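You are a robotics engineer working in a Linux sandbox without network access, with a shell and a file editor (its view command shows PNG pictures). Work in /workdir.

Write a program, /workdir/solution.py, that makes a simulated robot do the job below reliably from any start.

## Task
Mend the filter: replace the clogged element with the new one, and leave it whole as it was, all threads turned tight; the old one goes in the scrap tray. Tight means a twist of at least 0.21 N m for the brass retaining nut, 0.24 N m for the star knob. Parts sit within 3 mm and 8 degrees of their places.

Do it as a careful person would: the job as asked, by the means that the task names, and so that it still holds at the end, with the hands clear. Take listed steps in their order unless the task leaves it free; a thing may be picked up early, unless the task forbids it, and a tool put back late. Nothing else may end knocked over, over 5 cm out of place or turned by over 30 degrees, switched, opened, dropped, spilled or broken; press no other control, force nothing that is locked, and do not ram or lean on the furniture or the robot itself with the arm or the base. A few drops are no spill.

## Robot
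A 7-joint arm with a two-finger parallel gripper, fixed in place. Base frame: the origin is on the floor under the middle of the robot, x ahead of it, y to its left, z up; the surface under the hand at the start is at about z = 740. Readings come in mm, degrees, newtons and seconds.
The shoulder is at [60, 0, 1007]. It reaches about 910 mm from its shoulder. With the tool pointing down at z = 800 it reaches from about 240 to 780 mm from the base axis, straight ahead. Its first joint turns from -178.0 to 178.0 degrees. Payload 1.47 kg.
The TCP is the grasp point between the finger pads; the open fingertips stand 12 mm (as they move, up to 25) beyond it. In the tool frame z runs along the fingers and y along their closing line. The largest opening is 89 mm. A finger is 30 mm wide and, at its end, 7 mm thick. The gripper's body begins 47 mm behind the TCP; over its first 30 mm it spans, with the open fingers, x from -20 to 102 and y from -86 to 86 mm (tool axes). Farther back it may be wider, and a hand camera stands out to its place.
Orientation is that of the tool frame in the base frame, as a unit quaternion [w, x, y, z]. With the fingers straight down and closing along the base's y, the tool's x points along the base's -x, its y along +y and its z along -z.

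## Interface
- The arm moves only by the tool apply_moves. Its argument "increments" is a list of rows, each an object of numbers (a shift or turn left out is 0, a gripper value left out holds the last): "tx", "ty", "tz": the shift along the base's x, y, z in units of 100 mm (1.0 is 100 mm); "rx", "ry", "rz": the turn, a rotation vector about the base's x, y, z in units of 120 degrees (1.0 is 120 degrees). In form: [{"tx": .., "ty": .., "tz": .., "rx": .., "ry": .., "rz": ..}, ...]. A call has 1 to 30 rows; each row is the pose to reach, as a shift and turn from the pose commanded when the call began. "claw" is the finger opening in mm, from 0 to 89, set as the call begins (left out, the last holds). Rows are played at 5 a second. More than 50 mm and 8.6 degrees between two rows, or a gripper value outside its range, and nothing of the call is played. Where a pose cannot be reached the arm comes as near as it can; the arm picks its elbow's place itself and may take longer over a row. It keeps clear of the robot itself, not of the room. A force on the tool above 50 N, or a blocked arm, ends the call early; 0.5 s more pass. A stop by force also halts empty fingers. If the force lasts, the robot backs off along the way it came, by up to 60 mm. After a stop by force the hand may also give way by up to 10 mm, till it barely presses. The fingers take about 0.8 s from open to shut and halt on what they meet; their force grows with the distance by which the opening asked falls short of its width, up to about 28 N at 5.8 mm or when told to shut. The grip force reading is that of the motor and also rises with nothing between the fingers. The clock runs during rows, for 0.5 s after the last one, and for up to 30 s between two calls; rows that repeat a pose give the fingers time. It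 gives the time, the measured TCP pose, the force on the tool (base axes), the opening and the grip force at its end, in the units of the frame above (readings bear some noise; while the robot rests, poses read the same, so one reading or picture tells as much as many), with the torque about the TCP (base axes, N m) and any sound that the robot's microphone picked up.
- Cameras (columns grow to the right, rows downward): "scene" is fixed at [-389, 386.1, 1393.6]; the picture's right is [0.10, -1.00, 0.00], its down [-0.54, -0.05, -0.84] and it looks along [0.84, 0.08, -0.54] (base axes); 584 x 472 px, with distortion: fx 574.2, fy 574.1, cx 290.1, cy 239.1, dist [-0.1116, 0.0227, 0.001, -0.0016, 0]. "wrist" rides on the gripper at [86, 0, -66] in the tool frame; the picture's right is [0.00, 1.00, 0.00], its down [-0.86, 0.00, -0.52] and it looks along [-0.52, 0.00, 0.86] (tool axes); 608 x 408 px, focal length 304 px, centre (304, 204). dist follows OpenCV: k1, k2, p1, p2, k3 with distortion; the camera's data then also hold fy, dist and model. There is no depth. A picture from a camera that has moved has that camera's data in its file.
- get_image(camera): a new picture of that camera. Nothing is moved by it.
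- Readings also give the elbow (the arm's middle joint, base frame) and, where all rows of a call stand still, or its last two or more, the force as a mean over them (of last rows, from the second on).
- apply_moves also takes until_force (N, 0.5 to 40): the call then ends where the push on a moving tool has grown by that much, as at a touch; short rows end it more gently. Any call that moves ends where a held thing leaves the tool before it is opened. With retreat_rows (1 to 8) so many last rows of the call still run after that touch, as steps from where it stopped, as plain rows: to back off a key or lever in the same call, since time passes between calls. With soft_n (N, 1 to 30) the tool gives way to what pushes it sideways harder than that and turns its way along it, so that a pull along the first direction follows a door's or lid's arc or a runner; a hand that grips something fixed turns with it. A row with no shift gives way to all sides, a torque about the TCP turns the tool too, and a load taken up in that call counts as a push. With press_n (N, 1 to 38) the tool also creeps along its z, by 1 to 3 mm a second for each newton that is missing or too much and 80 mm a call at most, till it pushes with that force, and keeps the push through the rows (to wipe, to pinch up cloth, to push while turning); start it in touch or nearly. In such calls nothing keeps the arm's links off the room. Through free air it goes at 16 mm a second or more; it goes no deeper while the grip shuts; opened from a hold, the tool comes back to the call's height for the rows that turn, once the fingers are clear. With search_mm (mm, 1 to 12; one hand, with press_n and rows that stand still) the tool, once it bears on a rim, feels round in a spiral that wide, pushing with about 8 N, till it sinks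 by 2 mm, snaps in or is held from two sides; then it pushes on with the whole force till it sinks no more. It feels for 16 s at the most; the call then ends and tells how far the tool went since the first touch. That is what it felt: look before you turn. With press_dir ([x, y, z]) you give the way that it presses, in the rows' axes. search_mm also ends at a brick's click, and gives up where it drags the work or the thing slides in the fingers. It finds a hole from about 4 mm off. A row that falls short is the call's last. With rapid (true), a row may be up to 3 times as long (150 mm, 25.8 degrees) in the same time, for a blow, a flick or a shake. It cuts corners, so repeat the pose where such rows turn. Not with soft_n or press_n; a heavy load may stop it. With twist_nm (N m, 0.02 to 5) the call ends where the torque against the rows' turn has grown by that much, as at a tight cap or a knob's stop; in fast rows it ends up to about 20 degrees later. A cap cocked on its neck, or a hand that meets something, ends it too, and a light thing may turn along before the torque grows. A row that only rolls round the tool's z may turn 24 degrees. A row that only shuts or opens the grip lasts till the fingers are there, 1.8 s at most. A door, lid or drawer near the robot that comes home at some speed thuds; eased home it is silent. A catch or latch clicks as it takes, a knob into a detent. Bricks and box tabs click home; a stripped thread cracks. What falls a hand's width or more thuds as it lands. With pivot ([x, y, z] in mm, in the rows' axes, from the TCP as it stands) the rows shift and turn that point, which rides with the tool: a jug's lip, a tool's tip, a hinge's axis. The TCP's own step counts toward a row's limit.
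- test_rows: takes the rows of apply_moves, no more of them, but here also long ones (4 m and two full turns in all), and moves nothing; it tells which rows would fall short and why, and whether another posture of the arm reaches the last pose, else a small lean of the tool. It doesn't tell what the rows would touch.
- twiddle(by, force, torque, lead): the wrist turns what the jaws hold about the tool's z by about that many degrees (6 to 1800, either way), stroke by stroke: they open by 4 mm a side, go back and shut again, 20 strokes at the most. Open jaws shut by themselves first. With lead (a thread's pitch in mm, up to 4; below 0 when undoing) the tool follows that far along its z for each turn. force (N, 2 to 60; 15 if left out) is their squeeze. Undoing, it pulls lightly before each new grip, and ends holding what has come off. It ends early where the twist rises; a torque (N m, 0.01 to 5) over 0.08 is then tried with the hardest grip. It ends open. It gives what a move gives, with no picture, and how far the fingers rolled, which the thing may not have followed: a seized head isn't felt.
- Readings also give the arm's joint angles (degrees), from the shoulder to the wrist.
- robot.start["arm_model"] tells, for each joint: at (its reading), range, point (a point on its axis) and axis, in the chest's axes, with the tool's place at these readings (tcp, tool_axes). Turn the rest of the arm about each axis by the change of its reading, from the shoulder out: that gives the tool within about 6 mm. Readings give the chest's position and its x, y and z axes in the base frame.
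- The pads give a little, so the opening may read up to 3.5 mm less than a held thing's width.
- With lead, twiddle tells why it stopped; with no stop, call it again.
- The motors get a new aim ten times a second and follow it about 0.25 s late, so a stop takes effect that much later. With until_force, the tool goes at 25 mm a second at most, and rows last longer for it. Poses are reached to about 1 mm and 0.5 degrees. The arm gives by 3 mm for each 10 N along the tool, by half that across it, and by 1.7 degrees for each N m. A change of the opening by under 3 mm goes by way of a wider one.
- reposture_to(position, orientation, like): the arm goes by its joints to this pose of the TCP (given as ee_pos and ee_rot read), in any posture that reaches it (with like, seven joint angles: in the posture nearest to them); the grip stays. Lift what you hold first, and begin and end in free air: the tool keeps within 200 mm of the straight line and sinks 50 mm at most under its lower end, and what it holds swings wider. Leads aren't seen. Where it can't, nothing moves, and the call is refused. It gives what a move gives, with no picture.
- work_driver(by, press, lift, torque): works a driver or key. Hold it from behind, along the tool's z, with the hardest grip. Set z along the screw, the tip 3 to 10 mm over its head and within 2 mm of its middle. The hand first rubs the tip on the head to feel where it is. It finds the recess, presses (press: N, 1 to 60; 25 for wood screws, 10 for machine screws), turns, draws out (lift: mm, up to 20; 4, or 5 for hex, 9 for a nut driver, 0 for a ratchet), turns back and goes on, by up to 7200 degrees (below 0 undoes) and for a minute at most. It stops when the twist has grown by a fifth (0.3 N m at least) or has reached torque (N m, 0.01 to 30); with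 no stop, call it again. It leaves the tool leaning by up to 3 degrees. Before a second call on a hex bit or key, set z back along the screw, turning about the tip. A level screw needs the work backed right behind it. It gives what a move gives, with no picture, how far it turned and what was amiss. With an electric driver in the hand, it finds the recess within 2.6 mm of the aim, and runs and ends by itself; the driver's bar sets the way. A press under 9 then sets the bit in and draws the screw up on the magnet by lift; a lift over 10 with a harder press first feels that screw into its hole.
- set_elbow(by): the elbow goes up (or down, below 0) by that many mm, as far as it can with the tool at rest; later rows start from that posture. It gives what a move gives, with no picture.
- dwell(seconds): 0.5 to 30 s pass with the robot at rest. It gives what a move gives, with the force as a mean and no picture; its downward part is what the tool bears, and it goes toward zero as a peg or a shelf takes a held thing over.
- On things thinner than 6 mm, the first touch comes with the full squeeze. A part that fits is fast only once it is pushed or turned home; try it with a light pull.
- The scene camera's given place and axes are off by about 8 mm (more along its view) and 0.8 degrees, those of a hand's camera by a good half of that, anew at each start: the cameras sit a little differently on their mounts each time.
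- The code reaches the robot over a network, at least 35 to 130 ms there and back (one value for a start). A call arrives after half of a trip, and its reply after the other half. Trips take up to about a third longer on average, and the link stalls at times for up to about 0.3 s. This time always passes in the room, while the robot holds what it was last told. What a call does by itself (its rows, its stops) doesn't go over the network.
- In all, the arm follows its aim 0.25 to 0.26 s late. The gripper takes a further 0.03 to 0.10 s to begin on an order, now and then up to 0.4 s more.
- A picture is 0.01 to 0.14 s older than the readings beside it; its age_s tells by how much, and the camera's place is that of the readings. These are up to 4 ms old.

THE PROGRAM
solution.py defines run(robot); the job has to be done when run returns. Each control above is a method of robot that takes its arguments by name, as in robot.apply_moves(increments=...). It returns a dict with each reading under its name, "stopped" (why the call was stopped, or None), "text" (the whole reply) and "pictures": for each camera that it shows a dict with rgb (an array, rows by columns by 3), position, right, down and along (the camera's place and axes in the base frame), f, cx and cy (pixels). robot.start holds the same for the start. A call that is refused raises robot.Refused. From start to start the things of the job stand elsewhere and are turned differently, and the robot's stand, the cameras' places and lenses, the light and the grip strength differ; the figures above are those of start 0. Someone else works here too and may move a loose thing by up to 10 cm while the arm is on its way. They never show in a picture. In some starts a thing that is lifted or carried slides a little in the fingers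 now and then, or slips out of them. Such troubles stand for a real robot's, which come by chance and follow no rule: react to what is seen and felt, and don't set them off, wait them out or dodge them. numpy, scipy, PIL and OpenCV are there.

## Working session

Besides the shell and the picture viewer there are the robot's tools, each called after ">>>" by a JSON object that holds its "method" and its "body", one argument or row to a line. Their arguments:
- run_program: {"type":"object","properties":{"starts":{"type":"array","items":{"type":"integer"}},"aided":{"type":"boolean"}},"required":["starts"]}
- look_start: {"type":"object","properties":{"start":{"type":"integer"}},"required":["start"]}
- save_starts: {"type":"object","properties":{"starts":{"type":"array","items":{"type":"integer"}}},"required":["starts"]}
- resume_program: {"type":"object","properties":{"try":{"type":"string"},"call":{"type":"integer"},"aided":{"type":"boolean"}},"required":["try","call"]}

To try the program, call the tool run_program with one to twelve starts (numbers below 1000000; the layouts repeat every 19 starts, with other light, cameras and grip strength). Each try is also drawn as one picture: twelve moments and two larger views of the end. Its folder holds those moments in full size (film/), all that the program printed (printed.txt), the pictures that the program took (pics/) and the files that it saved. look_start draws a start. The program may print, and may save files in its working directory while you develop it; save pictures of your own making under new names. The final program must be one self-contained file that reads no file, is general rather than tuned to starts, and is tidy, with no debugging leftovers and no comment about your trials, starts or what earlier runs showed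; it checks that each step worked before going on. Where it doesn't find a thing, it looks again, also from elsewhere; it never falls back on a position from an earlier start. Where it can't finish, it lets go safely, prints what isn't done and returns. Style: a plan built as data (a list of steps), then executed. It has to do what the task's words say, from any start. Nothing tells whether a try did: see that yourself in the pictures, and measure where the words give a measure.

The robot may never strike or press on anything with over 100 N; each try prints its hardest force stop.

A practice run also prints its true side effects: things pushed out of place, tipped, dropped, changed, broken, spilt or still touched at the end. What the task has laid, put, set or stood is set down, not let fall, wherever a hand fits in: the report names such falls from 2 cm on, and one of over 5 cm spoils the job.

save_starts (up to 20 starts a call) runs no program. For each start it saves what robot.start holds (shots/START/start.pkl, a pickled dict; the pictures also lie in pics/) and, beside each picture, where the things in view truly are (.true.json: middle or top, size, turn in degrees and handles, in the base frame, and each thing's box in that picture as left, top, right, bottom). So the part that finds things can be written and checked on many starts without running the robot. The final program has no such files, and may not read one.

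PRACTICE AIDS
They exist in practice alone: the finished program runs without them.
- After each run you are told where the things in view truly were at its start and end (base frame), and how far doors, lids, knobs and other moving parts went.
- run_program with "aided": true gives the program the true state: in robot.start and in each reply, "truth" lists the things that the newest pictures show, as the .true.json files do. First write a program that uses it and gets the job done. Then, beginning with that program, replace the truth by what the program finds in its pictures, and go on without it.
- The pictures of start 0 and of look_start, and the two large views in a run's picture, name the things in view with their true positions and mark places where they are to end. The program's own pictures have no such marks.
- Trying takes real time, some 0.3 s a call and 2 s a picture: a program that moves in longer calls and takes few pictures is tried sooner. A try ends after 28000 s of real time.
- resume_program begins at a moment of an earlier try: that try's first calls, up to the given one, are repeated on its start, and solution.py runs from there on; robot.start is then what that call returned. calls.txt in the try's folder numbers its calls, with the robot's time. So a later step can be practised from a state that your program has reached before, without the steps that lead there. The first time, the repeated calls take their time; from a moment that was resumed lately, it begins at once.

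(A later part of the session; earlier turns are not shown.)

```bash
cd /workdir; cat my/p3_world.py
```

```text
# ---------------------------------------------------------------------------------------------
# The things of the job. Heights count from the kit board's top.
# ---------------------------------------------------------------------------------------------

TABLE = -18
ROD_TIP = 142

# Scores from which a thing counts as seen: where it is known to be, in a new place, and beyond doubt.
LIKELY, FOUND, CERTAIN = 0.4, 0.5, 0.62

PLATE = Solid(rectangle(150, 110), [(0.7, 0, "grey"), (1, 0, "grey"), (1, 9.5, "grey"), (0.7, 9.5, None)],
              backdrop="wood")
TRAY = Solid(rectangle(118.3, 118.3), [(0, 0, "red"), (0.975, 0, "red"), (1, 30, "red"), (0.6, 30, "red"),
                                       (0, 30, None)])
HOUSING = Solid(circle(28.7), [(0.9, 32, "teal"), (1, 32, "teal"), (1, 120.2, "teal"), (0.95, 122, "teal"),
                               (0.6, 122, None)])


@dataclass(eq=False)
class Thing:
    """Something loose. Its pose is that of the middle of its foot, with z along its axis."""
    name: str
    solid: Solid
    hull: tuple                 # (radius, height) of the rims that it can rest on
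    tilts: tuple = (0,)         # of its axis when it rests
    period: int = 0             # the turn about its axis after which it looks the same; 0 if round
    riders: tuple = ()          # corners of convex bodies on it that hide part of its solid
    pose: Pose = None

    @property
    def radius(self):
        return max(r for r, _ in self.hull)

    @property
    def height(self):
        return max(z for _, z in self.hull)

    @property
    def middle(self):
        return UP * self.height / 2

    @property
    def centre(self):
        return self.pose.to_world(self.middle)

    @property
    def tilt(self):
        return angle_between(self.pose.axis, UP)

    def corners(self, pose):
        """Points a little outside its surface."""
        return pose.to_world(self.solid.points + 1.5 * unit(self.solid.points - self.middle))

    def stature(self, tilt):
        """How high its centre is over the surface when it rests at this tilt."""
        sin, cos = abs(np.sin(np.radians(tilt))), np.cos(np.radians(tilt))
        return max(r * sin + (self.height / 2 - z) * cos for r, z in self.hull)

    def moved(self, pose, rows):
        """Its pose after a shift and a turn about its centre, from six numbers or rows of six."""
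        centre = pose.to_world(self.middle)
        return Pose.of(rows).shifted(centre) @ pose.shifted(-centre)

    def pushed(self, pose, rows):
        """Its pose after a level shift and turn, from x, y and angle or rows of these."""
        return self.moved(pose, np.insert(rows, [2, 2, 2], 0, axis=-1))

    def unhidden(self, view, pose):
        return view.without([pose.to_world(rider) for rider in self.riders])

    def judge(self, pose, views):
        """Fit a rough pose to the pictures' edges. Returns a score from 0 to 1 and the fitted pose.
        Of three pictures one may be poor, as when something hides part of the thing."""
        def adjusted(x):
            return self.pushed(pose @ Pose.of([0, 0, 0, 0, 0, x[3]]), x[:3])

        views = [self.unhidden(view, pose) for view in views]
        x, _ = fit_edges([self.solid], views, lambda x, view: view.camera.inverse() @ adjusted(x), (2, 2, 4, 4))
        fitted = adjusted(x)
        scores = sorted(self.solid.match(view, self.moved(fitted, np.zeros((1, 6))), 0.5)[0]
                        * self.solid.sharpness(view, fitted) for view in views)
        if len(scores) > 2:
            scores[0] = max(scores[0], scores[1] / 4)
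        return np.prod(scores) ** (0.5 / len(views)), fitted


@dataclass(eq=False)
class Part(Thing):
    """A part of the filter. All of them go over its centre rod."""
    width: float = 0            # between the jaws
    widest: float = 0           # any wider, and they pinch something else as well
    pinch: float = 0            # where on its axis the pads bear
    seat: float = 0             # height of its foot when fitted
    pitch: float = 0            # of its thread
    tight: float = 0            # the least twist, N m
    reversible: bool = False
    mark: tuple = None          # the ring (radius, height) that tells its ends apart, if its outline hardly does

    @property
    def thread_start(self):
        return self.seat + 6 * self.pitch

    def either_way(self):
        """The poses that stand for how it lies."""
        return [self.pose, self.flipped(self.pose)] if self.reversible else [self.pose]

    def flipped(self, pose):
        return pose @ Pose.of([0, 0, self.height, 0, 180, 0])

    def odds(self, pose, views):
        """How much likelier a pose is for the mark that shows, or fails to show, where it faces a camera."""
        if self.mark is None:
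            return 1.0
        radius, z = self.mark
        ring = pose.to_world(np.c_[circle(radius, 32), np.full(32, z)])
        normal = pose.axis * np.sign(z - self.height / 2)
        return np.exp(4 * np.mean([max(0, normal @ unit(view.camera.p - ring[0]))
                                   * (view.trace(self.solid.colours, ring) - 0.56) for view in views]))


def element(name, paper):
    solid = Solid(circle(19.9), [(0.35, 0, "grey"), (1, 0, "grey"), (1, 4, paper), (1, 52, "grey"),
                                 (1, 56, "grey"), (0.35, 56, None)],
                  [(5.2, 54, 1), (5.2, 2, -1), (20, 52, 0), (19.6, 6, 0)])
    return Part(name, solid, ((20, 0), (20, 56)), (0, 90), width=39.5, widest=41, pinch=49, seat=38, reversible=True)


def make_parts():
    knob = Solid(circle(18.6, lobes=3.2), [(0.5, 7.5, "black"), (1, 9.5, "black"), (1, 20.3, "black"),
                                           (0.87, 23, "black"), (0, 23, None)], [(9, 0, -1), (3, 0, -1)], (9, 7))
    cover = Solid(circle(28.7), [(0.9, 0, "teal"), (1, 0, "teal"), (1, 88.2, "teal"), (0.95, 90, "cool"),
                                 (0.17, 90, None)], [(4.9, 90, 1), (25.7, 0, -1), (28.7, 85, 0)])
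    nut = Solid(circle(16.1), [(0.6, 5, "yellow"), (0.96, 5, "yellow"), (1, 5.7, "yellow"), (1, 16.3, "yellow"),
                               (0.96, 17, "yellow"), (0.38, 17, None)],
                [(6, 17, 1), (9.5, 0, -1), (6, 0, -1)], (9.5, 5))
    return {
        "knob": Part("star knob", knob, ((8, 0), (17, 9), (17, 23)), (0, 40, 90, 180), 72,
                     width=34.3, widest=38.5, pinch=14, seat=122, pitch=1.0, tight=0.24),
        "cover": Part("cover", cover, ((29, 0), (29, 90)), (0, 90, 180),
                      width=58, widest=58.8, pinch=66, seat=32, mark=(4.9, 90)),
        "nut": Part("retaining nut", nut, ((9.5, 0), (16, 5), (16, 17)), (0, 90, 180),
                    width=31, widest=33.5, pinch=14.5, seat=94, pitch=1.5, tight=0.21, mark=(9.5, 0)),
        "old": element("clogged element", "dark"),
        "new": element("new element", "yellow"),
    }


class Block:
    """An obstacle: a rectangle with rounded corners, drawn out along its pose's z. Distances to it
    count `leeway` times, so that the fingers may come close to the surface they work on."""

    def __init__(self, pose, size, height, radius=0.0, leeway=1.0, bears=True):
        self.pose, self.height, self.radius, self.leeway, self.bears = pose, height, radius, leeway, bears
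        self.half = np.array(size) / 2
        self.bulky = radius + self.half.min() > 10

    def level_gap(self, points):
        side = abs(self.pose.to_local(points)[..., :2]) - self.half
        return np.linalg.norm(np.maximum(side, 0), axis=-1) + np.minimum(side.max(-1), 0) - self.radius

    def gap(self, points):
        level = self.level_gap(points)
        upward = abs((points - self.pose.p) @ self.pose.axis - self.height / 2) - self.height / 2
        return np.where((level > 0) & (upward > 0), np.hypot(level, upward), np.maximum(level, upward))


class Bench:
    """The work place as last seen. Its frame lies on the kit board where the filter was found, with
    x along the board and y away from the robot."""

    def __init__(self, frame, parts):
        self.frame, self.parts = frame, parts
        riders = [np.array(list(product((-x, x), (-y, y), (10, top))))
                  for x, y, top in ((38, 38, 33), (66, 8, 30), (26, 26, 130))]
        self.filter = Thing("filter", PLATE, ((55, 0), (55, 9.5)), period=180, riders=riders, pose=frame)
        self.tray = Thing("scrap tray", TRAY, ((60, 0), (60, 30)), period=90)
        self.ground = [Block(self.at(0, 0, TABLE - 50), (4000, 4000), 50, leeway=6),
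                       Block(self.at(0, 20, TABLE), (540, 300), -TABLE, leeway=6)]
        # The table to the left of the board belongs to other work and is kept clear of.
        self.neighbours = [Block(self.at(-650, 100, TABLE), (600, 500), 28, bears=False),
                           Block(self.at(-730, 100, TABLE), (600, 500), 120, bears=False)]
        self.leaflet = []

    def at(self, x, y, z):
        return self.frame @ Pose.of([x, y, z, 0, 0, 0])

    def height_of(self, p):
        return p[2] - self.frame.p[2]

    def rod(self, height):
        """The point of the filter's rod at this height."""
        return at_height(self.filter.pose.p, self.frame.p[2] + height)

    def on_rod(self, thing):
        return thing in self.parts and thing.pose is not None and level_distance(thing.centre, self.rod(0)) < 6

    def in_tray(self, part):
        return abs(self.tray.pose.to_local(part.centre)[:2]).max() < 50

    def put(self, thing, pose):
        """Note a thing's new pose. What is on the filter's rod goes along with the filter."""
        for part in self.parts:
            if thing is self.filter and self.on_rod(part):
                part.pose = part.pose.shifted(at_height(pose.p - thing.pose.p, 0))
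        thing.pose = pose

    def obstacles(self, but=None):
        """What stands in the way of the hand, or of the thing `but`."""
        blocks = self.ground + self.neighbours + self.leaflet
        if but in (self.filter, self.tray):
            return blocks
        plate = self.filter.pose
        blocks += [Block(plate, (150, 110), 10, leeway=4), Block(plate, (70, 70), 32, leeway=2),
                   Block(plate, (130, 14), 29, leeway=2, bears=False), Block(plate, (0, 0), ROD_TIP, 6, bears=False)]
        for part in self.parts:
            if part is not but and part.pose is not None:
                blocks.append(Block(part.pose, (0, 0), part.height, part.radius, bears=self.on_rod(part)))
        if self.tray.pose is not None:
            blocks.append(Block(self.tray.pose, (120, 120), 4, leeway=6))
            for side in range(4):
                wall = self.tray.pose @ Pose.of([*58 * direction(90 * side), 0, 0, 90 * side])
                blocks.append(Block(wall, (4, 120), 31, leeway=2, bears=False))
        return blocks

    def floor(self, points, but=None):
        """The height of the surface under the points."""
        return np.max([np.where(b.level_gap(points) < 0, b.pose.p[2] + b.height, 0)
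                       for b in self.obstacles(but) if b.bears], axis=0)

    def clearances(self, points, radii=0.0, but=None):
        """How far each row of spheres stays from each of the obstacles."""
        return np.array([((b.gap(points) - radii) * b.leeway).min(1) for b in self.obstacles(but)]).T

    def resting(self, thing, rows, tilt):
        """The poses of a thing at rest, from rows of x, y, heading and the turn about its own axis."""
        centres = np.c_[rows[:, :2], np.zeros(len(rows))]
        centres[:, 2] = self.floor(centres, thing) + thing.stature(tilt)
        R = Rotation.from_euler("ZYZ", np.insert(rows[:, 2:], 1, tilt, axis=1), degrees=True).as_matrix()
        return Pose((centres - R @ thing.middle)[:, None], R)

    def grid(self, xs, ys):
        return self.frame.to_world(np.array([(x, y, 0.0) for x in xs for y in ys]))

    def free_spots(self, part):
        """Places on the board, best first: roomy, near the filter, in easy reach and away from the
        table's edges, which run along the board's front and right side."""
        spots = self.grid(range(-225, 226, 25), range(-90, 131, 22))
        reach = np.linalg.norm((spots - SHOULDER)[:, :2], axis=1)
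        cost = 0.2 * np.linalg.norm(spots - self.rod(0), axis=1) + np.maximum(abs(reach - 480) - 110, 0)
        x, y, _ = self.frame.to_local(spots).T
        cost += np.maximum(x - 120, 0) + np.maximum(20 - y, 0)
        crowding = []
        for block in self.obstacles(part)[len(self.ground):]:
            room = block.gap(spots + UP * 8) - part.radius
            wanted = 55 + 0.6 * max(part.height, min(block.height, 90)) / block.leeway
            crowding.append(np.where(room < 15, np.inf, np.maximum(wanted - room, 0) ** 2 / 30))
        cost += np.max(crowding, axis=0)
        return [spots[i] for i in np.argsort(cost) if np.isfinite(cost[i])]

    # -- Finding things in pictures

    def mark_leaflet(self, views):
        """Add the leaflet to the obstacles. It leans back from the line where paper meets wood."""
        def lines(rows):
            return Pose.of(np.c_[rows[:, :2], np.tile([self.frame.p[2] + TABLE, 0, 0], (len(rows), 1)), rows[:, 2]])

        def score(rows, coarse):
            def seen(view, colour, behind):
                points = lines(rows).to_world(np.array([(x, behind, 0) for x in range(-205, 206, 10)]))
                return lookup(view.colours[colour] * view.clear, view.pixels(view.camera.to_local(points)))
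            d = 3 + 12 * coarse
            return np.max([seen(v, "paper", d) * seen(v, "wood", -d) - seen(v, "wood", d) / 2 for v in views],
                          axis=0).mean(1)

        along = heading(self.frame.R[:, 0])
        seeds = [(x, y, along + h) for x, y, _ in self.grid(range(-200, 201, 50), range(150, 400, 12))
                 for h in range(-30, 31, 5)]
        row, value = climb(score, seeds, (25, 25, 3), brood=60)
        if value > 0.15:
            sheet = lines(row[None])[0] @ Pose.of([0, 0, 0, 54, 0, 0]) @ Pose.of([0, 165, -200, 0, 0, 0])
            self.leaflet = [Block(sheet, (430, 330), 200, bears=False)]

    def in_sight(self, eye, centres, thing):
        """At which of these centres, of shape (n, 1, 3), nothing bulky hides a thing from the eye."""
        rays = centres + unit(eye - centres) * np.arange(thing.radius, 200, 20)[:, None]
        return np.min([b.gap(rays).min(1) for b in self.obstacles(thing) if b.height > 30 and b.bulky], axis=0) > 0

    def agreement(self, thing, poses, views, slack):
        """How well the views show the thing at each of the poses that have room and are in sight."""
        centres = poses.to_world(thing.middle[None])
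        room = np.min([b.gap(centres)[:, 0] for b in self.obstacles(thing)], axis=0)
        scores = [thing.solid.match(view, poses, slack) * self.in_sight(view.camera.p, centres, thing)
                  for view in views]
        return np.mean(scores, axis=0) * (room > min(map(thing.stature, thing.tilts)) - 2)

    def search(self, thing, views, spots, spacing):
        """The likeliest pose near any of the spots for each way that a thing can rest."""
        def score(rows, coarse):
            return self.agreement(thing, self.resting(thing, rows, tilt), views, spacing * coarse)

        for tilt in thing.tilts:
            headings = np.arange(0, 360, 20) if tilt % 180 else [0]
            spins = np.arange(0, thing.period, 18) if thing.period else [0]
            centres = self.resting(thing, np.c_[spots, np.zeros(len(spots))], tilt).to_world(thing.middle[None])
            around = centres + np.c_[circle(0.6 * thing.radius, 6), np.zeros(6)]
            tint = np.mean([view.share(thing.solid.colours, around) for view in views], axis=0)
            best = [spots[i, :2] for i in np.argsort(-tint)[:6000 // len(headings) // len(spins)] if tint[i] > 0.3]
            seeds = [(*spot, *angles) for spot in best for angles in product(headings, spins)]
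            if seeds:
                spread = (spacing / 2, spacing / 2, 8 if tilt % 180 else 0, 8 if thing.period else 0)
                row, _ = climb(score, seeds, spread, keep=16)
                yield self.resting(thing, row[None], tilt)[0]

    def search_propped(self, thing, pose, views):
        """The likeliest pose near a resting one, should the thing be propped up on something."""
        def poses(rows):
            return thing.moved(pose, np.c_[rows[:, :2], abs(rows[:, 2]), rows[:, 3:]])

        row, _ = climb(lambda rows, coarse: self.agreement(thing, poses(rows), views, 4 * coarse),
                       np.zeros((16, 6)), (4, 4, 5, 15, 15, 15), rounds=8, keep=16, brood=50)
        return poses(row[None])[0]

    def search_near(self, thing, view):
        """The likeliest pose of a thing that has at most been pushed a little."""
        view = thing.unhidden(view, thing.pose)
        seeds = list(product(range(-16, 17, 4), range(-16, 17, 4), range(-24, 25, 12)))
        row, _ = climb(lambda rows, coarse: thing.solid.match(view, thing.pushed(thing.pose, rows), 4 * coarse),
                       seeds, (2, 2, 6))
        return thing.pushed(thing.pose, row)

    def search_rod(self, part, view):
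        """The likeliest pose of a part on the rod."""
        def poses(rows):
            zero = np.zeros((len(rows), 2))
            return Pose.of(np.c_[zero, np.maximum(rows[:, 0], part.seat), zero, rows[:, 1]]).shifted(self.rod(0))

        seeds = [(z, spin) for z in range(int(part.seat), ROD_TIP + 2, 3) for spin in range(0, part.period + 1, 12)]
        row, _ = climb(lambda rows, coarse: part.solid.match(view, poses(rows), 3 * coarse),
                       seeds, (1.5, 6 if part.period else 0))
        return poses(row[None])[0]

    def best_guess(self, thing, views, spots, spacing):
        """The score and the pose that best explain the views, of all near the spots."""
        poses = list(self.search(thing, views, spots, spacing))
        if thing in self.parts and level_distance(spots.T, self.rod(0)).min() < spacing:
            poses += [self.search_rod(thing, view) for view in views]
        score, best = best_of([thing.judge(pose, views) for pose in poses])
        if thing not in self.parts or len(views) == 1 or best is None:
            return score, best
        if score < CERTAIN:
            propped = [thing.judge(self.search_propped(thing, pose, views), views) for pose in poses]
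            score, best = best_of([(score, best)] + [(value - 0.08, pose) for value, pose in propped])
        if self.height_of(best.p) > thing.seat - 4 and level_distance(best.p, self.rod(0)) < 6:
            return score, best
        ends = [thing.judge(pose, views) for pose in (best, thing.flipped(best))]
        return best_of(ends)[0], best_of([(value * thing.odds(pose, views), pose) for value, pose in ends])[1]

    def recognise(self, thing, view, needed=LIKELY):
        """Whether the view shows a thing about where and as it was. If so, its pose is updated."""
        if self.on_rod(thing) and not self.recognise(self.filter, view):
            return False
        search = self.search_rod if self.on_rod(thing) else self.search_near
        score, pose = thing.judge(search(thing, view), [view])
        if score > needed:
            self.put(thing, pose)
        return score > needed


def find_housing(view, spots, spacing):
    """The bench frame that best explains a teal can on a dark plate on wood, and its score."""
    def frames(rows):
        return Pose.of(np.c_[rows[:, :2], np.tile([spots[0, 2], 0, 0], (len(rows), 1)), rows[:, 2]])

    def score(rows, coarse):
        can, plate = (solid.match(view, frames(rows), spacing * coarse) for solid in (HOUSING, PLATE))
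        wood = view.share(["wood"], frames(rows).to_world(np.c_[rectangle(180, 140, 6), np.zeros(24)]))
        return np.sqrt(can * plate) * wood

    teal = view.share(["teal"], spots[:, None] + np.c_[circle(15, 6), np.tile([70, 110], 3)])
    seeds = [(p[0], p[1], outward(p) - 90 + h) for p in spots[teal > 0.4] for h in range(-75, 76, 15)]
    if not seeds:
        return None, 0.0
    row, value = climb(score, seeds, (spacing / 2, spacing / 2, 6))
    return frames(row[None])[0], value
```

```bash
cd /workdir; sed -n 1,400p my/p4_job.py
```

```text
# ---------------------------------------------------------------------------------------------
# The job
# ---------------------------------------------------------------------------------------------

BOARD_TOP = 740.0 - TABLE   # a first guess; the filter's pictures give the true height
TWIST = 0.4                 # N m, what both threads are tightened to
IN_LINE = 12                # degrees between a part's axis and the fingers that count as in line
PLAY = 18                   # how much wider than a part the fingers open to take it
HOVER = 45                  # from this high a part is set down slowly: the fingers clear it, should it fall
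STROKE = 216                # degrees of one turn of the wrist on a thread
NUDGES = [(0, 0), (0, 0), *circle(1.1, 5), (0, 0), *circle(2.1, 9)]     # where a part feels for the rod

# From the roomiest grasp to the tightest: the hand's clearance, the fingers' play, and how far the
# pads may bear aside of the part's pinch point and short of it.
GRASPS = [(14, PLAY, [0], 0), (4, PLAY, [0], 0), (1, 8, [0, 8, -8], 0), (1, 8, [0], 9)]


def lean(held):
    """The angle, about the closing line, between a held part's axis and the fingers."""
    return np.degrees(np.arctan2(-held.axis[0], -held.axis[2]))


def hovering(point):
    """A tool pose high over a point, in free air."""
    return tool_pose(at_height(point, 1120), outward(point), 10)


class Job:
    def __init__(self, robot):
        self.robot, self.arm = robot, Arm(robot)
        self.mount = self.arm.pose.inverse() @ camera_pose(robot.start["pictures"]["wrist"])
        self.parts = make_parts()
        self.bench = None
        self.held = None        # the part in the hand
        self.in_hand = None     # its pose in the tool's frame
        self.steep = False      # whether close looks are taken steeply; changes when a search has failed

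    @property
    def load(self):
        """The held part's pose."""
        return self.arm.pose @ self.in_hand

    # -- Moving

    def move(self, *goals, **options):
        """Move, and make sure that what is held stays. Returns whether an asked-for touch came."""
        stopped = self.arm.move(*goals, **options)
        if self.held and (self.arm.gap < self.held.width - 8 or "left the" in (stopped or "")):
            part, self.held = self.held, None
            raise Trouble(f"the {part.name} slipped out of the fingers")
        if stopped and "until_force" not in options:
            raise Trouble(f"the arm was stopped: {stopped}")
        if goals and not stopped and self.arm.fell_short and np.linalg.norm(self.arm.aim.p - goals[-1].p) > 5:
            raise OutOfReach("the arm falls short of its goal")
        return bool(stopped)

    def clearances(self, poses, gaps=None, but=None, loaded=True):
        """How far the arm, and what it holds, stay from each of the obstacles at each of these poses."""
        spheres = hand_spheres(gaps or [self.arm.gap])
        if self.held and loaded:
            spheres = np.r_[spheres, np.insert(self.in_hand.to_world(self.held.solid.points[::3]), 3, 0, axis=1)]
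        spheres = np.array([np.r_[np.c_[q.to_world(spheres[:, :3]), spheres[:, 3]], forearm_spheres(q)] for q in poses])
        return self.bench.clearances(spheres[..., :3], spheres[..., 3], but)

    def clearance(self, *arguments, **options):
        return self.clearances(*arguments, **options).min()

    def travel(self, goal, settle=2):
        """Go to a pose. If a joint comes near its end, go there anew from a better posture."""
        with suppress(OutOfReach):
            self.go(goal, settle)
            if self.arm.joint_room > 10:
                return
        self.unwind()
        self.go(goal, settle)

    def unwind(self):
        """Bring the elbow back on top and the wrist to mid-range, high above the filter."""
        above = hovering(self.bench.rod(0))
        try:
            self.go(above, settle=0)
        except OutOfReach:
            self.arm.move(self.arm.aim.at_height(above.p[2]))
        if self.arm.pose.p[2] > above.p[2] - 100:
            with suppress(self.robot.Refused):
                self.arm.straighten(above)

    def go(self, goal, settle):
        """Go to a pose by the lowest way that is clear and that the wrist can follow."""
        def raised(pose, z):
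            pose = pose.at_height(max(z, pose.p[2]))
            for _ in range(30):
                if stretch(pose) > 628:
                    pose = pose.shifted(-5 * direction(outward(pose.p)))
            return pose

        def drawback(route):
            """The arm may be close to a thing only while it draws away from it or closes in for good."""
            poses = [start, *self.arm.path(route, 15), goal]
            gaps, widest = self.clearances(poses), np.maximum.accumulate
            wanted = np.minimum(18, np.minimum(widest(gaps), widest(gaps[::-1])[::-1]) - 2)
            if min(map(stretch, poses[1:])) < 200 or (gaps < np.minimum(wanted, 3)).any():
                return np.inf
            return max(0, (wanted - gaps).max()) + 6 * (min(map(wrist_room, poses)) < room)

        start = self.arm.aim
        room = min(0, wrist_room(start) - 5, wrist_room(goal) - 5)
        heights = np.arange(max(start.p[2], goal.p[2]), 1180, 20)
        routes = [[goal]] + [[raised(start, z), raised(goal, z), goal] for z in heights]
        route = next((route for route in routes if drawback(route) == 0), None) or min(routes, key=drawback)
        if drawback(route) == np.inf:
            raise Trouble("there is no clear way for the arm")
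        self.move(*route, settle=settle)

    def open_to(self, gap):
        if abs(self.arm.gap - gap) > 3:
            self.arm.grip(gap)

    # -- Looking

    def picture(self):
        """The hand camera's view, less the fingers."""
        tool = self.arm.pose
        view = View(self.robot.get_image(camera="wrist")["pictures"]["wrist"], tool @ self.mount, tool)
        return view.without([tool.to_world(finger) for finger in finger_hulls(self.arm.gap)])

    def look(self):
        """The hand camera's view past the fingers and what they hold."""
        return self.picture().without([self.held.corners(self.load)] if self.held else [])

    def views(self, wishes, but=None):
        """Pictures from those viewpoints, each a target, distance, facing and pitch, that can be had."""
        gap = self.arm.gap if self.held else 89
        ray = self.mount.R @ unit(np.array([0, -0.3 if self.held else 0, 1]))
        for target, distance, facing, wished in wishes:
            for pitch in sorted(range(0, 41, 10), key=lambda pitch: abs(pitch - wished)):
                pose = tool_pose(target, facing, pitch)
                pose = pose.shifted(-pose.R @ (self.mount.p + distance * ray))
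                if (within_reach(pose) and stretch(pose) > 300 and self.clearance([pose], [gap]) > 25
                        and (not but or self.bench.in_sight((pose @ self.mount).p, target[None, None], but))):
                    with suppress(OutOfReach):
                        self.travel(pose)
                        self.open_to(gap)
                    yield self.look()
                    break

    def overviews(self):
        """Pictures of the bench from one side after the other."""
        away = heading(self.bench.frame.R[:, 1])
        return self.views((self.bench.at(x, y, 0).p, distance, away + aside, 20) for x, y, distance, aside in (
            (0, 60, 430, 0), (-170, 110, 330, 35), (170, 60, 330, -35), (-120, -40, 330, -70),
            (120, -40, 330, 70), (0, 170, 330, 0), (-200, 200, 330, 90), (200, 200, 330, -90)))

    def examine(self, thing, point):
        """Look at a point from three sides. Returns whether the thing is there; if so, notes how it lies."""
        views = []
        for asides in ((100, 80, 120, 60), (0, 25, -25), (-100, -80, -120, -60)):
            wishes = ((point, distance + 2 * thing.radius, outward(point) + aside, 20 if self.steep else 0)
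                      for aside, distance in product(asides, (150, 220)))
            views += islice(self.views(wishes, thing), 1)
        spots = point + [(x, y, 0) for x, y in product(range(-20, 21, 5), repeat=2)]
        score, pose = self.bench.best_guess(thing, views, spots, 5) if views else (0, None)
        if score > FOUND:
            self.bench.put(thing, pose)
        return score > FOUND

    def seek(self, thing):
        """Search the whole bench for a thing, and examine whatever looks like it."""
        spacing = int(np.clip(thing.radius / 2.5, 7, 16))
        spots = self.bench.grid(range(-350, 371, spacing), range(-180, 361, spacing))
        for view in chain([self.look()], self.overviews()):
            self.bench.recognise(self.bench.filter, view, CERTAIN)
            score, pose = self.bench.best_guess(thing, [view], spots, spacing)
            if score > LIKELY:
                point = pose.to_world(thing.middle)
                if self.examine(thing, point):
                    return
                spots = spots[level_distance(spots.T, point) > 20]
        self.steep = not self.steep
        raise Trouble(f"the {thing.name} is nowhere to be seen")

    def find(self, thing, needed=LIKELY):
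        """Update a thing's pose: from where the hand is, else from all round its place, else seek it."""
        if thing.pose is not None:
            if self.bench.recognise(thing, self.look(), needed):
                return
            if self.bench.on_rod(thing):
                self.find(self.bench.filter)
            if self.examine(thing, thing.centre):
                return
        self.seek(thing)

    def inspect(self):
        """Measure how the held part sits between the fingers: most likely as it did, else sunk
        straight down, and only if the picture plainly says so shifted and swung anyhow."""
        part, view = self.held, self.picture()
        down = unit(-view.tool.R[2] * [1, 0, 1])
        hinge = Pose(self.in_hand.to_world(UP * part.pinch), turn(swing(UP, down)))

        def sitting(x):
            """From a shift across, sideways and down, a tilt between the pads and a spin."""
            slide, spin = np.insert(x[..., :4], [3, 4], 0, axis=-1), np.insert(x[..., 4:], [0] * 5, 0, axis=-1)
            return hinge @ Pose.of(slide) @ (hinge.inverse() @ self.in_hand @ Pose.of(spin))

        def score(rows, coarse):
            return part.solid.match(view, view.tool @ sitting(rows), 2 * coarse)

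        def fitted(across, sunk, tilts, odds):
            seeds = np.array(list(product(across, [0], sunk, tilts, range(0, part.period or 1, 18))))
            free = seeds.std(0) > 0
            row, _ = climb(score, seeds, free * (2, 0, 2, 4, 8))
            x, _ = fit_edges([part.solid], [view], lambda x, _: self.mount.inverse() @ sitting(row + x),
                             np.where(free, (1, 1, 1, 1.5, 3), (0.7, 0.4, 0.2, 0.3, 3)), (3, 2))
            value = score((row + x)[None], 0.25)[0] * part.solid.sharpness(view, view.tool @ sitting(row + x))
            return odds * value, sitting(row + x)

        depths = range(-12, int(part.height / 3) + 16, 4)
        value, pose = best_of([fitted([0], [0], [0], 1), fitted([0], depths, [0], 0.92),
                               fitted(range(-20, 21, 5), depths, range(-50, 51, 10), 0.25)])
        if value < 0.06:
            raise Trouble(f"the {part.name} does not sit well in the fingers")
        self.in_hand = pose

    # -- Finding the filter

    def sightings(self):
        """Pictures that may show the filter: the fixed camera's, and the hand's from all round."""
        first = outward(self.arm.pose.p)
        for bearing in (first, 45, 0, 90, -45, -90):
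            if bearing != first:
                with suppress(OutOfReach):
                    self.move(tool_pose(at_height(SHOULDER + 430 * direction(bearing), 1130), bearing, 20), settle=2)
            picture = self.robot.get_image(camera="scene")["pictures"]["scene"]
            yield View(picture, camera_pose(picture))
            yield self.look()

    def find_filter(self):
        """Find the filter roughly, then measure it and the hand camera's mount together."""
        self.open_to(89)
        self.move(self.arm.aim.at_height(max(self.arm.aim.p[2], 1120)))
        everywhere = np.array([(x, y, BOARD_TOP) for x in range(-400, 900, 12) for y in range(-850, 850, 12)])
        for view in self.sightings():
            frame, score = find_housing(view, everywhere, 12)
            if score < 0.13:
                continue
            with suppress(self.robot.Refused):
                self.arm.straighten(hovering(frame.p))
            with suppress(OutOfReach):
                self.move(hovering(frame.p), settle=2)
            frame, score = find_housing(self.look(), everywhere[np.linalg.norm(everywhere - frame.p, axis=1) < 90], 8)
            if score > 0.2:
                self.calibrate(frame)
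                return
        raise Trouble("the filter is nowhere to be seen")

    def calibrate(self, frame):
        views = []
        for aside, ahead, height, pitch in ((100, -30, 240, 14), (90, 0, 178, 0), (0, 35, 195, -18),
                                            (-90, 0, 178, 0), (-100, -30, 240, 14)):
            facing = outward(frame.p) + aside
            with suppress(OutOfReach):
                self.move(tool_pose(frame.p + ahead * direction(facing) + height * UP, facing, pitch), settle=3)
            views.append(self.look())

        def relative(x, view):
            return (view.tool @ self.mount @ Pose.of(x[4:])).inverse() @ frame @ Pose.of([*x[:3], 0, 0, x[3]])

        x, share = fit_edges([PLATE, HOUSING], views, relative, (5, 5, 3, 2, 5, 5, 5, 0.6, 0.6, 0.6),
                             reaches=(20, 14, 8, 4, 3, 2))
        if share < 0.5:
            raise Trouble("the filter's outline does not fit its pictures")
        self.mount = self.mount @ Pose.of(x[4:])
        self.bench = Bench(frame @ Pose.of([*x[:3], 0, 0, x[3]]), list(self.parts.values()))
        for name in ("knob", "cover", "nut", "old"):
            self.parts[name].pose = self.bench.at(0, 0, self.parts[name].seat)

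    def survey(self):
        """Find the leaflet, the tray and the new element."""
        self.bench.mark_leaflet(list(islice(self.overviews(), 1)))
        for thing in (self.parts["new"], self.bench.tray):
            self.find(thing)

    # -- Picking up and setting down

    def pinching(self, part, pose, facing, pitch, aside=0, short=0):
        """The tool pose that pinches a part resting at `pose`, with the fingertips off the surface
        and, if it is to be stood up from this hold, short of its foot."""
        angle = abs(lean(tool_pose(UP, facing, pitch).inverse() @ pose))
        pinch = part.pinch if angle < IN_LINE else min(part.pinch, 0.7 * part.height)
        tool = tool_pose(pose.to_world(UP * pinch), facing, pitch) @ Pose.of([aside, 0, -14 - short, 0, 0, 0])
        floor = pose.to_world(part.middle) - UP * part.stature(angle_between(pose.axis, UP))
        for point, normal in [(floor, UP)] + [(pose.p, pose.axis)] * int(angle < 60):
            tips = tool.to_world(fingertips(part.width))
            tool = tool.shifted(normal * max(0, 3.5 - ((tips - point) @ normal).min()))
        return tool

    def has_room(self, tool, part, slack, play=PLAY):
        """Whether the hand, open by `play` more than the part's width, can come to this pose along its fingers."""
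        way = [tool, tool.backed(30), tool.backed(60)]
        return all(map(within_reach, way)) and self.clearance(way, [part.width, part.width + play], part, False) > slack

    def plan_grasp(self, part, suits=lambda tool: True):
        """The tool pose that pinches a part as nearly in line with it as there is room for, and the
        opening for it; None if there is none."""
        usual = self.rod_facing() if self.bench.on_rod(part) else outward(part.centre)
        if abs(part.pose.axis[2]) < 0.9:
            facings = heading(part.pose.axis) + np.array([0, 180])
        elif part.period:
            facings = heading(part.pose.R[:, 0]) + np.arange(18, 360, 36)
        else:
            facings = usual + np.arange(0, 360, 15)
        options = []
        for pose, facing, pitch in product(part.either_way(), facings, range(-40, 61, 5)):
            tool = tool_pose(pose.p, facing, pitch)
            angle = abs(lean(tool.inverse() @ pose))
            if (angle < 100 or not part.reversible) and suits(tool):
                options.append((angle + abs(wrap(facing - usual)) / 12, pose, facing, pitch))
        options.sort(key=lambda option: option[0])
        for slack, play, asides, short in GRASPS:
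            for (_, *option), aside in product(options, asides):
                tool = self.pinching(part, *option, aside, short)
                if self.has_room(tool, part, slack, play):
                    return tool, part.width + play
        return None, None

    def plan_drag(self, part):
        """The tool pose that sets the shut fingertips on top of a part, and the shift from there
        towards the open."""
        def openness(shift):
            way = part.centre + np.outer((0.25, 0.5, 0.75, 1), shift)
            room = self.bench.clearances(way[:, None], but=part).min(1)
            return np.minimum(room, 60).sum() + 0.3 * shift @ to_free_spot

        to_free_spot = unit(self.bench.free_spots(part)[0] - part.centre)
        shifts = sorted((44 * direction(angle) for angle in range(0, 360, 20)), key=openness, reverse=True)
        top = part.centre + UP * part.stature(180 - part.tilt)
        for shift, pitch, aside in product(shifts[:8], (0, 20, -20, 35), (0, 180, 90, 270)):
            tool = tool_pose(top - 4 * unit(shift) - 3 * UP, heading(shift) + aside, pitch).backed(fingertip(0))
            way = [tool.backed(60), tool, tool.shifted(shift / 2), tool.shifted(shift)]
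            if all(map(within_reach, way)) and self.clearance(way, [0], part) > 2:
                return tool, shift
        raise Trouble(f"the {part.name} lies where the hand cannot get at it")

    def drag_out(self, part):
        """Press lightly on a part that lies too tight for a hold, and draw it into the open."""
        tool, shift = self.plan_drag(part)
        self.open_to(0)
        self.travel(tool.backed(60))
        self.move(tool.backed(-8), step=3, until_force=3)
        self.move(self.arm.aim.shifted(shift), step=4, press_n=4)
        self.move(self.arm.aim.backed(60), step=20, settle=2)
        if not self.examine(part, part.centre + shift / 2):
            self.seek(part)

    def make_room(self, part):
        """Move away another part that stands close by; if there is none, draw this one into the open."""
        loose = [other for other in self.parts.values() if other is not part and other.pose is not None
                 and not self.bench.on_rod(other) and not self.bench.in_tray(other)]
        for other in loose:
            if level_distance(other.centre, part.centre) < 90 and self.plan_grasp(other)[0] is not None:
                self.pick(other)
                self.set_down([p for p in self.bench.free_spots(other) if level_distance(p, part.centre) > 120])
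                return
        self.drag_out(part)

    def approach(self, part):
        """Bring the open fingers round a part, checking on the way that it is still there. One that
        is hidden from close by, but is found again in the same place, is taken by touch. Whatever
        has slipped out of the fingers is found first, as it may lie in the way."""
        for lost in [other for other in self.parts.values() if other.pose is None]:
            self.find(lost)
        barred, confirmed = [], False
        for _ in range(6):
            grasp, opening = self.plan_grasp(part, lambda tool: all(turned(tool, other) > 25 for other in barred))
            if self.arm.wound_up:
                self.unwind()
            if grasp is None and not self.bench.on_rod(part):
                self.make_room(part)
                barred, confirmed = [], False
                continue
            if grasp is None:
                break
            self.open_to(min(opening, self.arm.gap))
            self.travel(grasp.backed(60))
            self.open_to(opening)
            before, touched = part.centre, False
            if not confirmed:
                self.find(part)
                grasp, opening = self.plan_grasp(part, lambda tool: turned(tool, self.arm.aim) < 20)
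            if grasp is not None and np.linalg.norm(grasp.backed(60).p - self.arm.aim.p) < 15:
                self.open_to(opening)
                self.travel(grasp.backed(45), settle=0)
                before = part.centre
                touched = self.move(grasp, step=5, settle=2, until_force=5)
                if touched and np.linalg.norm(self.arm.pose.p - grasp.p) < 4.5:
                    touched = self.move(self.arm.aim.backed(2.5), settle=2)
                if not touched and (confirmed or self.bench.recognise(part, self.look())
                                    and level_distance(part.centre, before) < 3):
```

```bash
cd /workdir; sed -n 400,772p my/p4_job.py
```

```text
                                    and level_distance(part.centre, before) < 3):
                    return
                self.move(grasp.backed(60), step=20, settle=2)
                self.find(part)
            confirmed = level_distance(part.centre, before) < 3
            if touched and confirmed:
                barred.append(grasp)
        raise Trouble(f"the fingers do not get round the {part.name}")

    def shut_on(self, part):
        opening = self.arm.gap
        if not part.width - 4 < self.arm.grip(0) < part.widest:
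            self.arm.grip(opening)
            raise Trouble(f"the fingers have no clean hold of the {part.name}")

    def take(self, part):
        """Lift a part clear of the rod or the surface. The shut fingers have centred and squared it."""
        rise = ROD_TIP + 12 - self.bench.height_of(part.pose.p) if self.bench.on_rod(part) else 25
        seen = min((self.arm.pose.inverse() @ pose for pose in part.either_way()), key=lambda q: q.axis[2])
        squared = turn(swing(seen.axis, seen.axis * [1, 0, 1])) @ seen.R
        self.in_hand = Pose(seen.to_world(UP * part.pinch) * [1, 0, 1] - part.pinch * squared[:, 2], squared)
        self.held, part.pose = part, None
        if self.move(self.arm.aim.shifted(UP * rise), step=5, until_force=12):
            self.move(self.arm.aim.shifted(-UP * rise), step=4, until_force=15)
            self.release(self.load)
            raise Trouble(f"the {part.name} does not come free")

    def pick(self, part):
        if self.held is part:
            return
        self.approach(part)
        if part.pitch and self.bench.on_rod(part):
            self.unscrew(part)
        else:
            self.shut_on(part)
        self.take(part)

    def release(self, pose):
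        """Let go of the held part, which is to rest at this pose, back off and see where it is."""
        part, self.held = self.held, None
        part.pose = pose
        self.arm.grip(part.width + 14)
        self.move(self.arm.aim.backed(60), step=20, settle=2)
        if abs(lean(self.in_hand)) < IN_LINE or not self.examine(part, part.centre):
            self.find(part, LIKELY if self.bench.on_rod(part) else CERTAIN)

    def carrying(self, centre, facing, tilt=0.0):
        """The tool pose that puts the held part's centre at a point, with its axis at this tilt."""
        tool = tool_pose(centre, facing, tilt - lean(self.in_hand))
        return tool.shifted(-tool.R @ self.in_hand.to_world(self.held.middle))

    def putting(self, spot, facing, tilt):
        """The tool pose at which the held part, or else a fingertip, meets the surface at a spot."""
        floor = self.bench.floor(spot)
        tool = self.carrying(at_height(spot, floor + self.held.stature(tilt)), facing, tilt)
        return tool.shifted(UP * max(0, floor - tool.to_world(fingertips(self.held.width))[:, 2].min()))

    def plan_rest(self, spots, for_good):
        """The spot, facing and tilt at which to rest the held part: as upright as can be and,
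        unless it is to stay there, with room for a better hold."""
        part = self.held
        tilts = [sign * tilt for tilt in part.tilts if tilt % 90 == 0 for sign in (1, -1)[:1 + bool(tilt)]]
        for tilt in (tilt for tilt in tilts if -46 < tilt - lean(self.in_hand) < 61):
            for slack, spot, aside in product((14, 4), spots[:40], sorted(range(-105, 106, 15), key=abs)):
                facing = outward(spot) + aside
                tool = self.putting(spot, facing, tilt)
                if not (self.has_room(tool.shifted(UP * 2.5), part, slack) and within_reach(tool.shifted(UP * HOVER))
                        and self.clearance([tool.shifted(UP * 5)]) > slack):
                    continue
                if tilt == 0 or for_good or self.has_room(
                        self.pinching(part, tool @ self.in_hand, facing + 180 * (tilt < 0), 60), part, slack):
                    return spot, facing, tilt
        raise Trouble(f"there is no place to set the {part.name} down")

    def set_down(self, spots, for_good=False):
        """Lower the held part onto the first of the spots that has room, till it touches."""
        part = self.held
        for _ in range(5):
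            spot, facing, tilt = self.plan_rest(spots, for_good)
            self.travel(self.putting(spot, facing, tilt).shifted(UP * HOVER))
            self.inspect()
            goal = self.putting(spot, facing, tilt)
            if self.plan_rest(spots, for_good)[2] != tilt or not within_reach(goal.backed(60)):
                continue
            touched = (self.move(goal.shifted(UP * 8), step=5, until_force=3)
                       or self.move(goal.shifted(-UP * 8), step=2.5, until_force=3))
            if touched and self.arm.pose.p[2] < goal.p[2] + 6:
                rest = self.carrying(at_height(spot, self.bench.floor(spot) + part.stature(tilt)), facing, tilt)
                self.release(rest @ self.in_hand)
                return
            self.move(self.arm.aim.shifted(UP * 30), step=20)
            before = self.in_hand.p
            self.inspect()
            if touched and np.linalg.norm(self.in_hand.p - before) < 4:
                spots = [other for other in spots if level_distance(other, spot) > part.radius]
        raise Trouble(f"the {part.name} finds no rest")

    # -- Putting a part on the rod

    def rod_facing(self):
        """The facing at which the hand camera looks along the filter's plate."""
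        along = heading(self.bench.filter.pose.R[:, 0])
        return min((along, along + 180), key=lambda facing: abs(wrap(facing - outward(self.bench.rod(0)) - 10)))

    def over_rod(self, foot):
        """The tool pose that holds the part on the rod's axis with its foot at this height."""
        return self.carrying(self.bench.rod(foot) + self.held.middle, self.rod_facing())

    def has_good_hold(self):
        """Whether the held part can be taken all the way down the rod as it sits in the fingers."""
        part = self.held
        return abs(lean(self.in_hand)) < IN_LINE and self.clearance(
            [self.over_rod(part.thread_start)], [part.width, part.width + 14], loaded=False) > 1.5

    def bring_over_rod(self, part):
        """Hold a part over the rod's tip, setting it down for a new hold as often as it takes."""
        for _ in range(8):
            self.pick(part)
            if self.has_good_hold():
                self.travel(self.over_rod(ROD_TIP + 14))
                self.inspect()
                self.find(self.bench.filter)
                if self.has_good_hold():
                    self.travel(self.over_rod(ROD_TIP + 14), settle=0)
                    return
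            self.set_down(self.bench.free_spots(part))
        raise Trouble(f"the {part.name} does not get in line with the fingers")

    def lower_onto_rod(self, part):
        """Lower the part to its seat or its thread. Where it catches, measure again and try beside."""
        foot = ROD_TIP + 2
        for x, y in NUDGES:
            above = self.over_rod(foot + 3).shifted([x, y, 0])
            rise = min(2 * level_distance(above.p, self.arm.aim.p), 20)
            if foot < ROD_TIP + 2 or rise > 8:
                above = above.shifted(UP * rise)
                self.move(self.arm.aim.at_height(above.p[2]), step=5, until_force=12)
            self.move(above, step=5, settle=2, until_force=8)
            goal = self.over_rod(part.thread_start - 9).shifted([x, y, 0])
            touched = self.move(goal, step=3, until_force=7)
            self.inspect()
            self.bench.recognise(self.bench.filter, self.look())
            foot = self.bench.height_of(self.load.p)
            if touched and foot < part.thread_start + 2.5 and level_distance(self.load.p, self.bench.rod(0)) < 4:
                return
            if not self.has_good_hold():
                break
        raise Trouble(f"the {part.name} does not go over the rod")

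    # -- Threads

    def regrip(self, part, wrist):
        """Take a new hold of a part on the rod, with the wrist near this angle."""
        self.open_to(part.width + 13)
        angle = wrist_angle(self.arm.aim) - wrist
        if part.period:
            angle = 36 * round(angle / 36)
        if abs(angle) > 5:
            self.arm.roll(angle)
        hold = self.bench.rod(self.bench.height_of(part.pose.p) + part.pinch + 14)
        self.move(tool_pose(hold, attitude(self.arm.aim)[0]), step=5, settle=2)
        self.shut_on(part)

    def stroke(self, part, angle, **options):
        """Turn a gripped part along its thread. Returns whether the twist ended the stroke."""
        height = self.bench.height_of(part.pose.p)
        rise = np.clip(height + part.pitch * angle / 360, part.seat, max(height, part.thread_start)) - height
        stopped = self.arm.roll(angle, rise, **options)
        part.pose = part.pose @ Pose.of([0, 0, rise, 0, 0, angle])
        return bool(stopped)

    def is_threaded(self, part):
        """Pull lightly on a gripped part."""
        before = self.arm.pose.p[2]
        if self.move(self.arm.aim.shifted(UP * 4.5), step=1.5, until_force=5):
            return True
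        if self.arm.pose.p[2] < before + 1.2:
            self.move(self.arm.aim.shifted(-UP * 4.5), step=1.5)
            return True
        part.pose = part.pose.shifted(UP * 4.5)
        return False

    def unscrew(self, part):
        """Turn a part off its thread. One that only rests on the thread's start binds unless first turned in."""
        if self.bench.height_of(part.pose.p) > (part.seat + part.thread_start) / 2:
            self.regrip(part, -STROKE / 4)
            self.stroke(part, -STROKE / 2, pace=12, twist_nm=0.15)
        for _ in range(20):
            self.regrip(part, STROKE / 2)
            self.stroke(part, STROKE)
            near_the_end = self.bench.height_of(part.pose.p) > part.thread_start - 0.4 * part.pitch
            if near_the_end and not self.is_threaded(part):
                return
        raise Trouble(f"the {part.name} does not come off its thread")

    def start_thread(self, part):
        """Turn a part under light pressure till its thread has caught."""
        for _ in range(5):
            self.regrip(part, -STROKE / 2)
            self.stroke(part, -STROKE, pace=12, press_n=3, twist_nm=0.15)
            if self.is_threaded(part):
                return
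            self.move(self.arm.aim.shifted(-UP * 4.5), step=1.5, until_force=3)
            part.pose = part.pose.at_height(self.bench.rod(part.thread_start)[2])
        raise Trouble(f"the thread of the {part.name} does not catch")

    def run_down(self, part):
        """Turn a part down to its seat, slowly at the end."""
        for _ in range(20):
            self.regrip(part, -STROKE / 2)
            near = self.bench.height_of(part.pose.p) - part.seat < 1.7 * part.pitch
            if self.stroke(part, -STROKE, pace=8 if near else 22, twist_nm=0.12):
                return
        raise Trouble(f"the {part.name} does not come to a stop")

    def tighten(self, part):
        """Turn in small steps till the twist is reached or the fingers slip."""
        for _ in range(3):
            self.arm.grip(part.width + 13)
            idle = self.arm.twist
            self.regrip(part, -STROKE / 4)
            twists = []
            while len(twists) < 30 and max(twists, default=0) < TWIST:
                self.arm.roll(-4)
                twists.append(self.arm.twist - idle)
            if max(twists) > 1.3 * part.tight:
                print(f"The {part.name} is turned tight, to {max(twists):.2f} N m.")
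                return
        raise Trouble(f"the {part.name} does not get tight")

    # -- The steps of the plan

    def take_off(self, name):
        """Take a part off the filter and rest it on the board."""
        part = self.parts[name]
        self.pick(part)
        self.set_down(self.bench.free_spots(part))
        if self.bench.on_rod(part):
            raise Trouble(f"the {part.name} is still on the filter")

    def scrap(self, name):
        part, tray = self.parts[name], self.bench.tray
        try:
            self.pick(part)
        except Trouble:
            if part.pose is not None and self.bench.in_tray(part):
                return
            raise
        self.travel(self.carrying(tray.centre + UP * 110, outward(tray.centre), lean(self.in_hand)))
        self.find(tray)
        self.set_down([tray.pose.to_world(np.array([x, y, 0])) for x, y in product((0, -22, 22), repeat=2)], True)
        self.check_tray(name)

    def check_tray(self, name):
        part = self.parts[name]
        self.find(self.bench.tray)
        self.find(part)
        if not self.bench.in_tray(part):
            raise Trouble(f"the {part.name} is not in the tray")

    def is_fitted(self, part, height):
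        return self.bench.on_rod(part) and self.bench.height_of(part.pose.p) < height + 3.5

    def check_fitted(self, part, height):
        if not self.is_fitted(part, height):
            raise Trouble(f"the {part.name} does not sit where it should on the filter")

    def put_on(self, name):
        """Lower a part over the rod till it rests on its seat or on the start of its thread."""
        part = self.parts[name]
        self.bring_over_rod(part)
        self.lower_onto_rod(part)
        self.release(self.load)
        self.check_fitted(part, part.thread_start)

    def screw_tight(self, name):
        part = self.parts[name]
        if not self.is_fitted(part, part.thread_start):
            self.put_on(name)
        self.approach(part)
        self.check_fitted(part, part.thread_start)
        self.start_thread(part)
        self.run_down(part)
        self.tighten(part)
        self.arm.grip(part.width + 14)
        self.move(self.arm.aim.backed(60), step=20, settle=2)
        self.find(part)
        self.check_fitted(part, part.seat)

    def stand_back(self):
        """Leave the hand above the bench, and see from there that the old element is still in the tray."""
        next(self.overviews(), None)
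        try:
            self.check_tray("old")
        except Trouble:
            self.scrap("old")
        next(self.overviews(), None)

    # -- When a step goes wrong

    def put_away(self):
        """Rest the held part on the board: with care if that works, else by touch alone."""
        part = self.held
        rise = max(0, ROD_TIP + 14 - self.bench.height_of(self.load.p))
        self.move(self.arm.aim.shifted(UP * rise), step=5, until_force=15)
        try:
            self.set_down(self.bench.free_spots(part))
        except Trouble:
            if self.held:
                spot = self.bench.free_spots(part)[0]
                self.travel(tool_pose(spot + UP * (part.height + 50), outward(spot)))
                self.move(self.arm.aim.at_height(spot[2]), step=3, until_force=3)
                self.held = None

    def back_off(self):
        """Get the hand empty and into free air."""
        with suppress(Trouble, self.robot.Refused):
            self.move(settle=3)
            if self.held:
                self.put_away()
        if self.held:
            self.arm.move(self.arm.aim.shifted(-UP * 300), step=4, until_force=3)
            self.held = None
        self.arm.grip(min(89, max(self.arm.gap + 14, 50)))
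        self.arm.move(self.arm.aim.backed(30), step=5, until_force=15)

    def give_up(self):
        self.arm.move(self.arm.aim.at_height(max(1000, self.arm.aim.p[2])), step=5, until_force=15)


@dataclass
class Step:
    aim: str
    action: callable
    arguments: tuple = ()


PLAN = [
    Step("find the filter", Job.find_filter),
    Step("find the new element and the tray", Job.survey),
    Step("unscrew the star knob", Job.take_off, ("knob",)),
    Step("lift the cover off", Job.take_off, ("cover",)),
    Step("unscrew the retaining nut", Job.take_off, ("nut",)),
    Step("put the clogged element in the scrap tray", Job.scrap, ("old",)),
    Step("put the new element on", Job.put_on, ("new",)),
    Step("put the retaining nut on", Job.put_on, ("nut",)),
    Step("turn the retaining nut tight", Job.screw_tight, ("nut",)),
    Step("put the cover on", Job.put_on, ("cover",)),
    Step("put the star knob on", Job.put_on, ("knob",)),
    Step("turn the star knob tight", Job.screw_tight, ("knob",)),
    Step("check the result with the hand clear", Job.stand_back),
]


def carry_out(job, step, attempts=10):
    for _ in range(attempts):
        try:
            step.action(job, *step.arguments)
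            return True
        except (Trouble, job.robot.Refused) as trouble:
            print(f"{step.aim}: {trouble}")
            job.back_off()
    return False


def run(robot):
    job = Job(robot)
    for i, step in enumerate(PLAN):
        if not carry_out(job, step):
            job.give_up()
            print("Not done: " + "; ".join(left.aim for left in PLAN[i:]))
            return
    print("The filter has its new element and both threads are tight.")
```

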